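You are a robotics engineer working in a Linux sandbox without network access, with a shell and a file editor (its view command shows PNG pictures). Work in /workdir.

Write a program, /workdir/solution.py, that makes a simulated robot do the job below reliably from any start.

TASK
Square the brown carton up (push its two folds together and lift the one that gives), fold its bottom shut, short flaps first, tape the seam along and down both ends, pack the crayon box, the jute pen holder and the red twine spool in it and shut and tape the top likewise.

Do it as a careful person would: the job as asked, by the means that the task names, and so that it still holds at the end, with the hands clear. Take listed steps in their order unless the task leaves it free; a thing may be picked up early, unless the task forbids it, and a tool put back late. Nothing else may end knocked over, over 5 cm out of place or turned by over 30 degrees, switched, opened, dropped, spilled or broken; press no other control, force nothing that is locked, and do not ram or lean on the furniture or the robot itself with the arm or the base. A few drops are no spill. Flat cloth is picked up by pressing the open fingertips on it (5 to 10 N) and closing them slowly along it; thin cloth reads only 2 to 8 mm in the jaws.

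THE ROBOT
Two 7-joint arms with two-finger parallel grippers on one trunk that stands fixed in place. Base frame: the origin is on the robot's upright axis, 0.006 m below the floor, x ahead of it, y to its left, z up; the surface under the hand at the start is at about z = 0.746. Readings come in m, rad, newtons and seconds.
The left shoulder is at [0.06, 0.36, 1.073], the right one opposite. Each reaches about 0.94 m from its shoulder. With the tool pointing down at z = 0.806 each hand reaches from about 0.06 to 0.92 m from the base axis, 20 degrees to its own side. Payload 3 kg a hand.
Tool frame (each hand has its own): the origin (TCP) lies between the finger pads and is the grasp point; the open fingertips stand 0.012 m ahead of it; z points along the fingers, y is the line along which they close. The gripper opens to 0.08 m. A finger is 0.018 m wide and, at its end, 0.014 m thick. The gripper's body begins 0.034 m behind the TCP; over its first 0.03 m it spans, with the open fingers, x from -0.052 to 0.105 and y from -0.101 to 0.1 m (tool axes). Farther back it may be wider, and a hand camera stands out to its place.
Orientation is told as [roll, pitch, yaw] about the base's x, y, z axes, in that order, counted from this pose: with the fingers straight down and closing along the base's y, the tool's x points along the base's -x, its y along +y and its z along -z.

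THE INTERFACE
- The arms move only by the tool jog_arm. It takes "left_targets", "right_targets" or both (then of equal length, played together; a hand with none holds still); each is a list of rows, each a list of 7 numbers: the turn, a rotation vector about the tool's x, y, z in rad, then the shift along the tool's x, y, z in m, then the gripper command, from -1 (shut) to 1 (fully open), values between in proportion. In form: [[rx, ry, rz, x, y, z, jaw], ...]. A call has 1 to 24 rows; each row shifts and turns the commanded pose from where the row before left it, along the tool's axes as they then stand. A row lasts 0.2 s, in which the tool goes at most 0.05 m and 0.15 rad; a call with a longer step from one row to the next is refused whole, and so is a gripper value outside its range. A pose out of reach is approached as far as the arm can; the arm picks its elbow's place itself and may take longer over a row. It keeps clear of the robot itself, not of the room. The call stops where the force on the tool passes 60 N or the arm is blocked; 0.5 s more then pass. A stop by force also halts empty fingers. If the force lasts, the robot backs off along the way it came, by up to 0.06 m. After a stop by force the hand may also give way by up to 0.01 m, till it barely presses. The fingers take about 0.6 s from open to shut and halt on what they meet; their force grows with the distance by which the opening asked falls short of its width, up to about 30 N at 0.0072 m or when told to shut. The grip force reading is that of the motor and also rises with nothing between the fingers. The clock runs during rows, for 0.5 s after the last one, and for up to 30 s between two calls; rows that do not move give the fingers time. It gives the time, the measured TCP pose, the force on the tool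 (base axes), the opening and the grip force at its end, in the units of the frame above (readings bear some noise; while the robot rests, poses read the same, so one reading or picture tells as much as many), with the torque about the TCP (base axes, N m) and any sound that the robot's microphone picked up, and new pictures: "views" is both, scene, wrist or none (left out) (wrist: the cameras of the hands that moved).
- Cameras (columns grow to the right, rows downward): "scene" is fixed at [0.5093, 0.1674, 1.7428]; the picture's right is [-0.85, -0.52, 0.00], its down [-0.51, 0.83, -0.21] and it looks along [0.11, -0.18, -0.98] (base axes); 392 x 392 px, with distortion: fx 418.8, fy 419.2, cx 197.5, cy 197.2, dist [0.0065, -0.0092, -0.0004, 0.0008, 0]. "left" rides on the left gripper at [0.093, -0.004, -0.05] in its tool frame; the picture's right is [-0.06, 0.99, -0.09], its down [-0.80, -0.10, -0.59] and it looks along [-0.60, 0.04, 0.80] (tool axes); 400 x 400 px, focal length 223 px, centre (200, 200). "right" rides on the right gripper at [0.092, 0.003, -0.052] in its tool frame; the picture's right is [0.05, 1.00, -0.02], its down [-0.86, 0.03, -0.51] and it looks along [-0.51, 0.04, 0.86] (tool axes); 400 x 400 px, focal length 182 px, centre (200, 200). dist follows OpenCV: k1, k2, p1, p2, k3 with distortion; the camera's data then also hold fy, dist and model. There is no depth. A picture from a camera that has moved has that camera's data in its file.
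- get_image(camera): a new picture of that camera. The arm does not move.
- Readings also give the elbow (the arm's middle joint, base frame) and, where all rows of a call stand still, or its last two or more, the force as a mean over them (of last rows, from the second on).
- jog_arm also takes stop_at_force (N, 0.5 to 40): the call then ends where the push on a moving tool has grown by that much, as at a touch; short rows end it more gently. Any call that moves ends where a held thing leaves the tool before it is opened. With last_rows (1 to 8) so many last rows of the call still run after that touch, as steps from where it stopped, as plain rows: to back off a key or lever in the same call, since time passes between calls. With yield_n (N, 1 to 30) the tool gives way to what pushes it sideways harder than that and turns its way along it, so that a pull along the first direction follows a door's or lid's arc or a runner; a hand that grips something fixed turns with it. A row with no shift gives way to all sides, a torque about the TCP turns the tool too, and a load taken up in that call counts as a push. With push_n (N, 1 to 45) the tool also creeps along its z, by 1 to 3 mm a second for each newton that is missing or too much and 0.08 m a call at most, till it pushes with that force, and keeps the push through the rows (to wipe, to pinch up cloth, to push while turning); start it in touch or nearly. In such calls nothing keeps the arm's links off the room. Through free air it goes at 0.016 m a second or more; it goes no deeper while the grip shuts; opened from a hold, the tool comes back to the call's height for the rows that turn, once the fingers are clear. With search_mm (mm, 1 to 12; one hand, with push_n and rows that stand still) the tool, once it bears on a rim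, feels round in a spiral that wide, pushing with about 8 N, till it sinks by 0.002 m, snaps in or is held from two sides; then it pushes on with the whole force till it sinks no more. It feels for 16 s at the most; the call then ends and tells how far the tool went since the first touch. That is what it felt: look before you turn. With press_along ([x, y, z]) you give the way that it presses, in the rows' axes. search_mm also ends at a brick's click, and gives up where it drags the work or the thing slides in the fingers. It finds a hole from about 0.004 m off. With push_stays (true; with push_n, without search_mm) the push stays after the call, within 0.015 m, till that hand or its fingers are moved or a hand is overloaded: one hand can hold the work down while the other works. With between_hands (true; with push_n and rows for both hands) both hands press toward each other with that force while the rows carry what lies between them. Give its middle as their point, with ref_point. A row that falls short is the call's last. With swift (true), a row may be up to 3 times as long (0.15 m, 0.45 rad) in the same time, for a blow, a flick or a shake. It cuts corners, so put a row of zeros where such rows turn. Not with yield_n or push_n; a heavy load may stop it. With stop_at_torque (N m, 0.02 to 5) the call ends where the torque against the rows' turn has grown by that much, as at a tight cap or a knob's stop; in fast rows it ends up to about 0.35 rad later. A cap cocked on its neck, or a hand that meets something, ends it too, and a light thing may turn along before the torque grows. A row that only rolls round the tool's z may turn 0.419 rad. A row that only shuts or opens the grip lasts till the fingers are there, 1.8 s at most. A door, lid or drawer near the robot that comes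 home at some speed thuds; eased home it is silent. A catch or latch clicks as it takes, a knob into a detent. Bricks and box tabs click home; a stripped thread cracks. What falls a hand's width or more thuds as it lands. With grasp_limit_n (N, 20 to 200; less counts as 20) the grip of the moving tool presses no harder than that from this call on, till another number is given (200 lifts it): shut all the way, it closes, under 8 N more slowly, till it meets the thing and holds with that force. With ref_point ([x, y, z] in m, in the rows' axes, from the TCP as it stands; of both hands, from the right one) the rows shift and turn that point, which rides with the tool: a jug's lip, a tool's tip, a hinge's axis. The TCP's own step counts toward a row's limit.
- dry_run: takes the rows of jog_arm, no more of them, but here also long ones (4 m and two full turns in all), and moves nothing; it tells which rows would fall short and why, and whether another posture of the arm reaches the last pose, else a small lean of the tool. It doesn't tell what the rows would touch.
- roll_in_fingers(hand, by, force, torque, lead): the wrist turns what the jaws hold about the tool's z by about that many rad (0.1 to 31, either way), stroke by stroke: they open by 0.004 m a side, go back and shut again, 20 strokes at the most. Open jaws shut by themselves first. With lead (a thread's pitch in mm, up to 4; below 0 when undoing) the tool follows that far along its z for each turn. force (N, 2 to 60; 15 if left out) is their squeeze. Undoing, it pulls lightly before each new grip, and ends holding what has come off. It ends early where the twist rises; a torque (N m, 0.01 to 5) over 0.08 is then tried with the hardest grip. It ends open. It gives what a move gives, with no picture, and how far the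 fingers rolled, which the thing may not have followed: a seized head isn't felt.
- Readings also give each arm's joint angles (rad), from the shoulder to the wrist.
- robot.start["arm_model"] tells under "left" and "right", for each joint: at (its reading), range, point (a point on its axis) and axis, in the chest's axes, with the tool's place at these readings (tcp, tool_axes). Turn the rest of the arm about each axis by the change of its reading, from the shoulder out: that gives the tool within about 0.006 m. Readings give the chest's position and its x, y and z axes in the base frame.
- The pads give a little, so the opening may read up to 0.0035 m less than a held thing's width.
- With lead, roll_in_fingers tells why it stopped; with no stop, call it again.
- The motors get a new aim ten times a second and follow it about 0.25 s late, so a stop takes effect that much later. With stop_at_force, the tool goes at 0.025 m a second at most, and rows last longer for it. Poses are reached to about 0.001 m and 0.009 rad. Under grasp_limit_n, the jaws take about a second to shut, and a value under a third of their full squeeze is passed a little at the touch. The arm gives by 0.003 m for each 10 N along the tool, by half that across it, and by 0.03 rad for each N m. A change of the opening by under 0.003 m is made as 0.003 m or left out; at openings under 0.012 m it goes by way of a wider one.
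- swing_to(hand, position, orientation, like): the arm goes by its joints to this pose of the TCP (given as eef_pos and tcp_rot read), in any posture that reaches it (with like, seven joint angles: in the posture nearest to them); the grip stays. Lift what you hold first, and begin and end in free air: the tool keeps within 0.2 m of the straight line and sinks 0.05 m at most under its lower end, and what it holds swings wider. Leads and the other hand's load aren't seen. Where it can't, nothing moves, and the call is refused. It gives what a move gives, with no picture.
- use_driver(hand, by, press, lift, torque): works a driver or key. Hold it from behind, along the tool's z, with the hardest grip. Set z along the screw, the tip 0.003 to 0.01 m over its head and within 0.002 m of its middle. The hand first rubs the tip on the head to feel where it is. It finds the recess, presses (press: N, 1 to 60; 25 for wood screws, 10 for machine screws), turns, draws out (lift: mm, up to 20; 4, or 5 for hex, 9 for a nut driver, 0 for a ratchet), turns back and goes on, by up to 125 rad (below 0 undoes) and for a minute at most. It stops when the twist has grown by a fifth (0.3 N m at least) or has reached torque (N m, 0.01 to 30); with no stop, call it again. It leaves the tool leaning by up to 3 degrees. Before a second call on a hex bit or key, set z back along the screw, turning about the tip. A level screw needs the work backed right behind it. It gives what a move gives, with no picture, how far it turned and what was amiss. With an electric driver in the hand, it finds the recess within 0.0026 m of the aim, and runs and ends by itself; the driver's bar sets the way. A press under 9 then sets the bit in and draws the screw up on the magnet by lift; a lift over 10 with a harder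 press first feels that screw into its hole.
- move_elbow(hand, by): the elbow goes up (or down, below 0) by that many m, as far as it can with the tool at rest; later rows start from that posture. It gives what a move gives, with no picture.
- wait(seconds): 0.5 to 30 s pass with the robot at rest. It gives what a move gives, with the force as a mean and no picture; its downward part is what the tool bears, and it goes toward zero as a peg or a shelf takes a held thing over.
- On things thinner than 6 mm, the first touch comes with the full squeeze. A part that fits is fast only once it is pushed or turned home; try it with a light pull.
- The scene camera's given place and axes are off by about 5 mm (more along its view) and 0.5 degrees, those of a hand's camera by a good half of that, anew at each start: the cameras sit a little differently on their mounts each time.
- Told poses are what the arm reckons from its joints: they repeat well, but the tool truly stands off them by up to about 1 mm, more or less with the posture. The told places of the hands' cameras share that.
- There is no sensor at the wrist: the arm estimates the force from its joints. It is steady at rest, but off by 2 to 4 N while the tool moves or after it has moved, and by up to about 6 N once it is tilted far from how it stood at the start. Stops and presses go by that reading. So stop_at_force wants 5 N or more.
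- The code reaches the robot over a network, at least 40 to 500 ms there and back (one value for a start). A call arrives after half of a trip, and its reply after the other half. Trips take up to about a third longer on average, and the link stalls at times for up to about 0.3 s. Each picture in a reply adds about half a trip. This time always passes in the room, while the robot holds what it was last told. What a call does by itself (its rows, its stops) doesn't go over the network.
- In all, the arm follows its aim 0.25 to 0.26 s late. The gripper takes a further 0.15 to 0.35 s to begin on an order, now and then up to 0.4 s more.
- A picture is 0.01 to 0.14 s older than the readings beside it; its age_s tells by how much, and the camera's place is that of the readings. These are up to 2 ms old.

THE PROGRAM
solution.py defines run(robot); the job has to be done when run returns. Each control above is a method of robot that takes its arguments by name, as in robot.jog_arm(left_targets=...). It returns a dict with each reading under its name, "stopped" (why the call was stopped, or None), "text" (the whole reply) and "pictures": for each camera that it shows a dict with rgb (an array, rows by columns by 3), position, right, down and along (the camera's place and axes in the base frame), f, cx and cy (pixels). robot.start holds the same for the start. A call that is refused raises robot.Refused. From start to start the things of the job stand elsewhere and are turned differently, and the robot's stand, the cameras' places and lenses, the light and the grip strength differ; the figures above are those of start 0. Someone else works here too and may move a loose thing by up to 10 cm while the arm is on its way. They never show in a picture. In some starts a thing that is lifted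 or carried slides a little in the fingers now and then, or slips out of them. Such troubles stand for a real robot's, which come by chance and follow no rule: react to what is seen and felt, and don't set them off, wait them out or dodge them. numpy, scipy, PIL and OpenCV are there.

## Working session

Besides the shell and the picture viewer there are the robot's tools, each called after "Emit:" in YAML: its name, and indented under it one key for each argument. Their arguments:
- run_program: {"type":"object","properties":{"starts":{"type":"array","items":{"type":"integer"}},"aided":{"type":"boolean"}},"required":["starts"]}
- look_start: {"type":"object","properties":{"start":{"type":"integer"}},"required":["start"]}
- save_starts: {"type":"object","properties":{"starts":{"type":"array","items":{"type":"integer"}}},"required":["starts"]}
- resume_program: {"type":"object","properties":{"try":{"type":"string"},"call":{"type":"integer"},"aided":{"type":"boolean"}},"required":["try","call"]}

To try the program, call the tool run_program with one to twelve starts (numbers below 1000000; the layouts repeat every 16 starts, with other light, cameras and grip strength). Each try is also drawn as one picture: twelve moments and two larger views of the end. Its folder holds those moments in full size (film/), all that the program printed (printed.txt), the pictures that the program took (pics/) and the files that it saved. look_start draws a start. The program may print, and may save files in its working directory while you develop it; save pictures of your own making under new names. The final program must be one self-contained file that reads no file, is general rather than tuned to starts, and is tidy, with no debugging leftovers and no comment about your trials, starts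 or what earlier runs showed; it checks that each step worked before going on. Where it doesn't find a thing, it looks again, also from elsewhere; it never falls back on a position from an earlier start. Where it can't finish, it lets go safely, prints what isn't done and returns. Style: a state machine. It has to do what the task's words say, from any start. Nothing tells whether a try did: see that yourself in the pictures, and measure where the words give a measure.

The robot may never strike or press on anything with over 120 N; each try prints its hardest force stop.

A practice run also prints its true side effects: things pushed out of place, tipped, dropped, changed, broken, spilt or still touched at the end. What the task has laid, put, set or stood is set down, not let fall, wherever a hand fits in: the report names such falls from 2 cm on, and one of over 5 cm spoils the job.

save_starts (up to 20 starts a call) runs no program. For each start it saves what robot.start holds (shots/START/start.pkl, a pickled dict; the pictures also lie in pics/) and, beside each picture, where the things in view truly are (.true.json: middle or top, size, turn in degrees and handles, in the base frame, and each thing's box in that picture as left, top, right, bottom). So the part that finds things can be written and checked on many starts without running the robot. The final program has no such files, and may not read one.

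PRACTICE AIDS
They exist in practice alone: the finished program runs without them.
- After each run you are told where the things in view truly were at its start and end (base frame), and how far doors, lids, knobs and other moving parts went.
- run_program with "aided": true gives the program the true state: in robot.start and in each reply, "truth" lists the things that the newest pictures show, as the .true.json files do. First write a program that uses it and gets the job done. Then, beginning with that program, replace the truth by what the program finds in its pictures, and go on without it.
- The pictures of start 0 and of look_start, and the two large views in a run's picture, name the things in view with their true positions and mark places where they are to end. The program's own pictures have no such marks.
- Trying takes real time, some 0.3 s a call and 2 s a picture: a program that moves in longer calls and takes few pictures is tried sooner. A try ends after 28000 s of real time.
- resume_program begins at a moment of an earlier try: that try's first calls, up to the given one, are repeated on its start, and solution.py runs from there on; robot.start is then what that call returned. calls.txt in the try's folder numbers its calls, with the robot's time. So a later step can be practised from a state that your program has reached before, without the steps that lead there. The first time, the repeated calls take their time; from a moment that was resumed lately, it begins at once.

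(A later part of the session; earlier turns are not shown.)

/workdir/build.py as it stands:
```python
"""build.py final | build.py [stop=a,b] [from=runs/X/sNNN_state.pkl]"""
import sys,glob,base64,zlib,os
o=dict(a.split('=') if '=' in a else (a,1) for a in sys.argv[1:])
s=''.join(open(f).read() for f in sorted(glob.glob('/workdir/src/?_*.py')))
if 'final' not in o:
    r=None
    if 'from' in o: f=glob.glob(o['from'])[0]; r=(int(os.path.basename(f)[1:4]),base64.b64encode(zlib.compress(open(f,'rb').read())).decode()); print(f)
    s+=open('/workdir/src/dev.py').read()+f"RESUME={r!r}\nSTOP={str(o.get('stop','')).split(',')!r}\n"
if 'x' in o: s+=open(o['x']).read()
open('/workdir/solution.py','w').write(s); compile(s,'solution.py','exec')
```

```bash
cd /workdir && python3 build.py && wc -l solution.py src/*.py
```

```text
  1863 solution.py
    95 src/a_geom.py
   161 src/b_vision.py
    98 src/c_shapes.py
   122 src/d_carton.py
    85 src/dev.py
   154 src/e_hands.py
   352 src/f_room.py
   794 src/g_job.py
  3724 total
```

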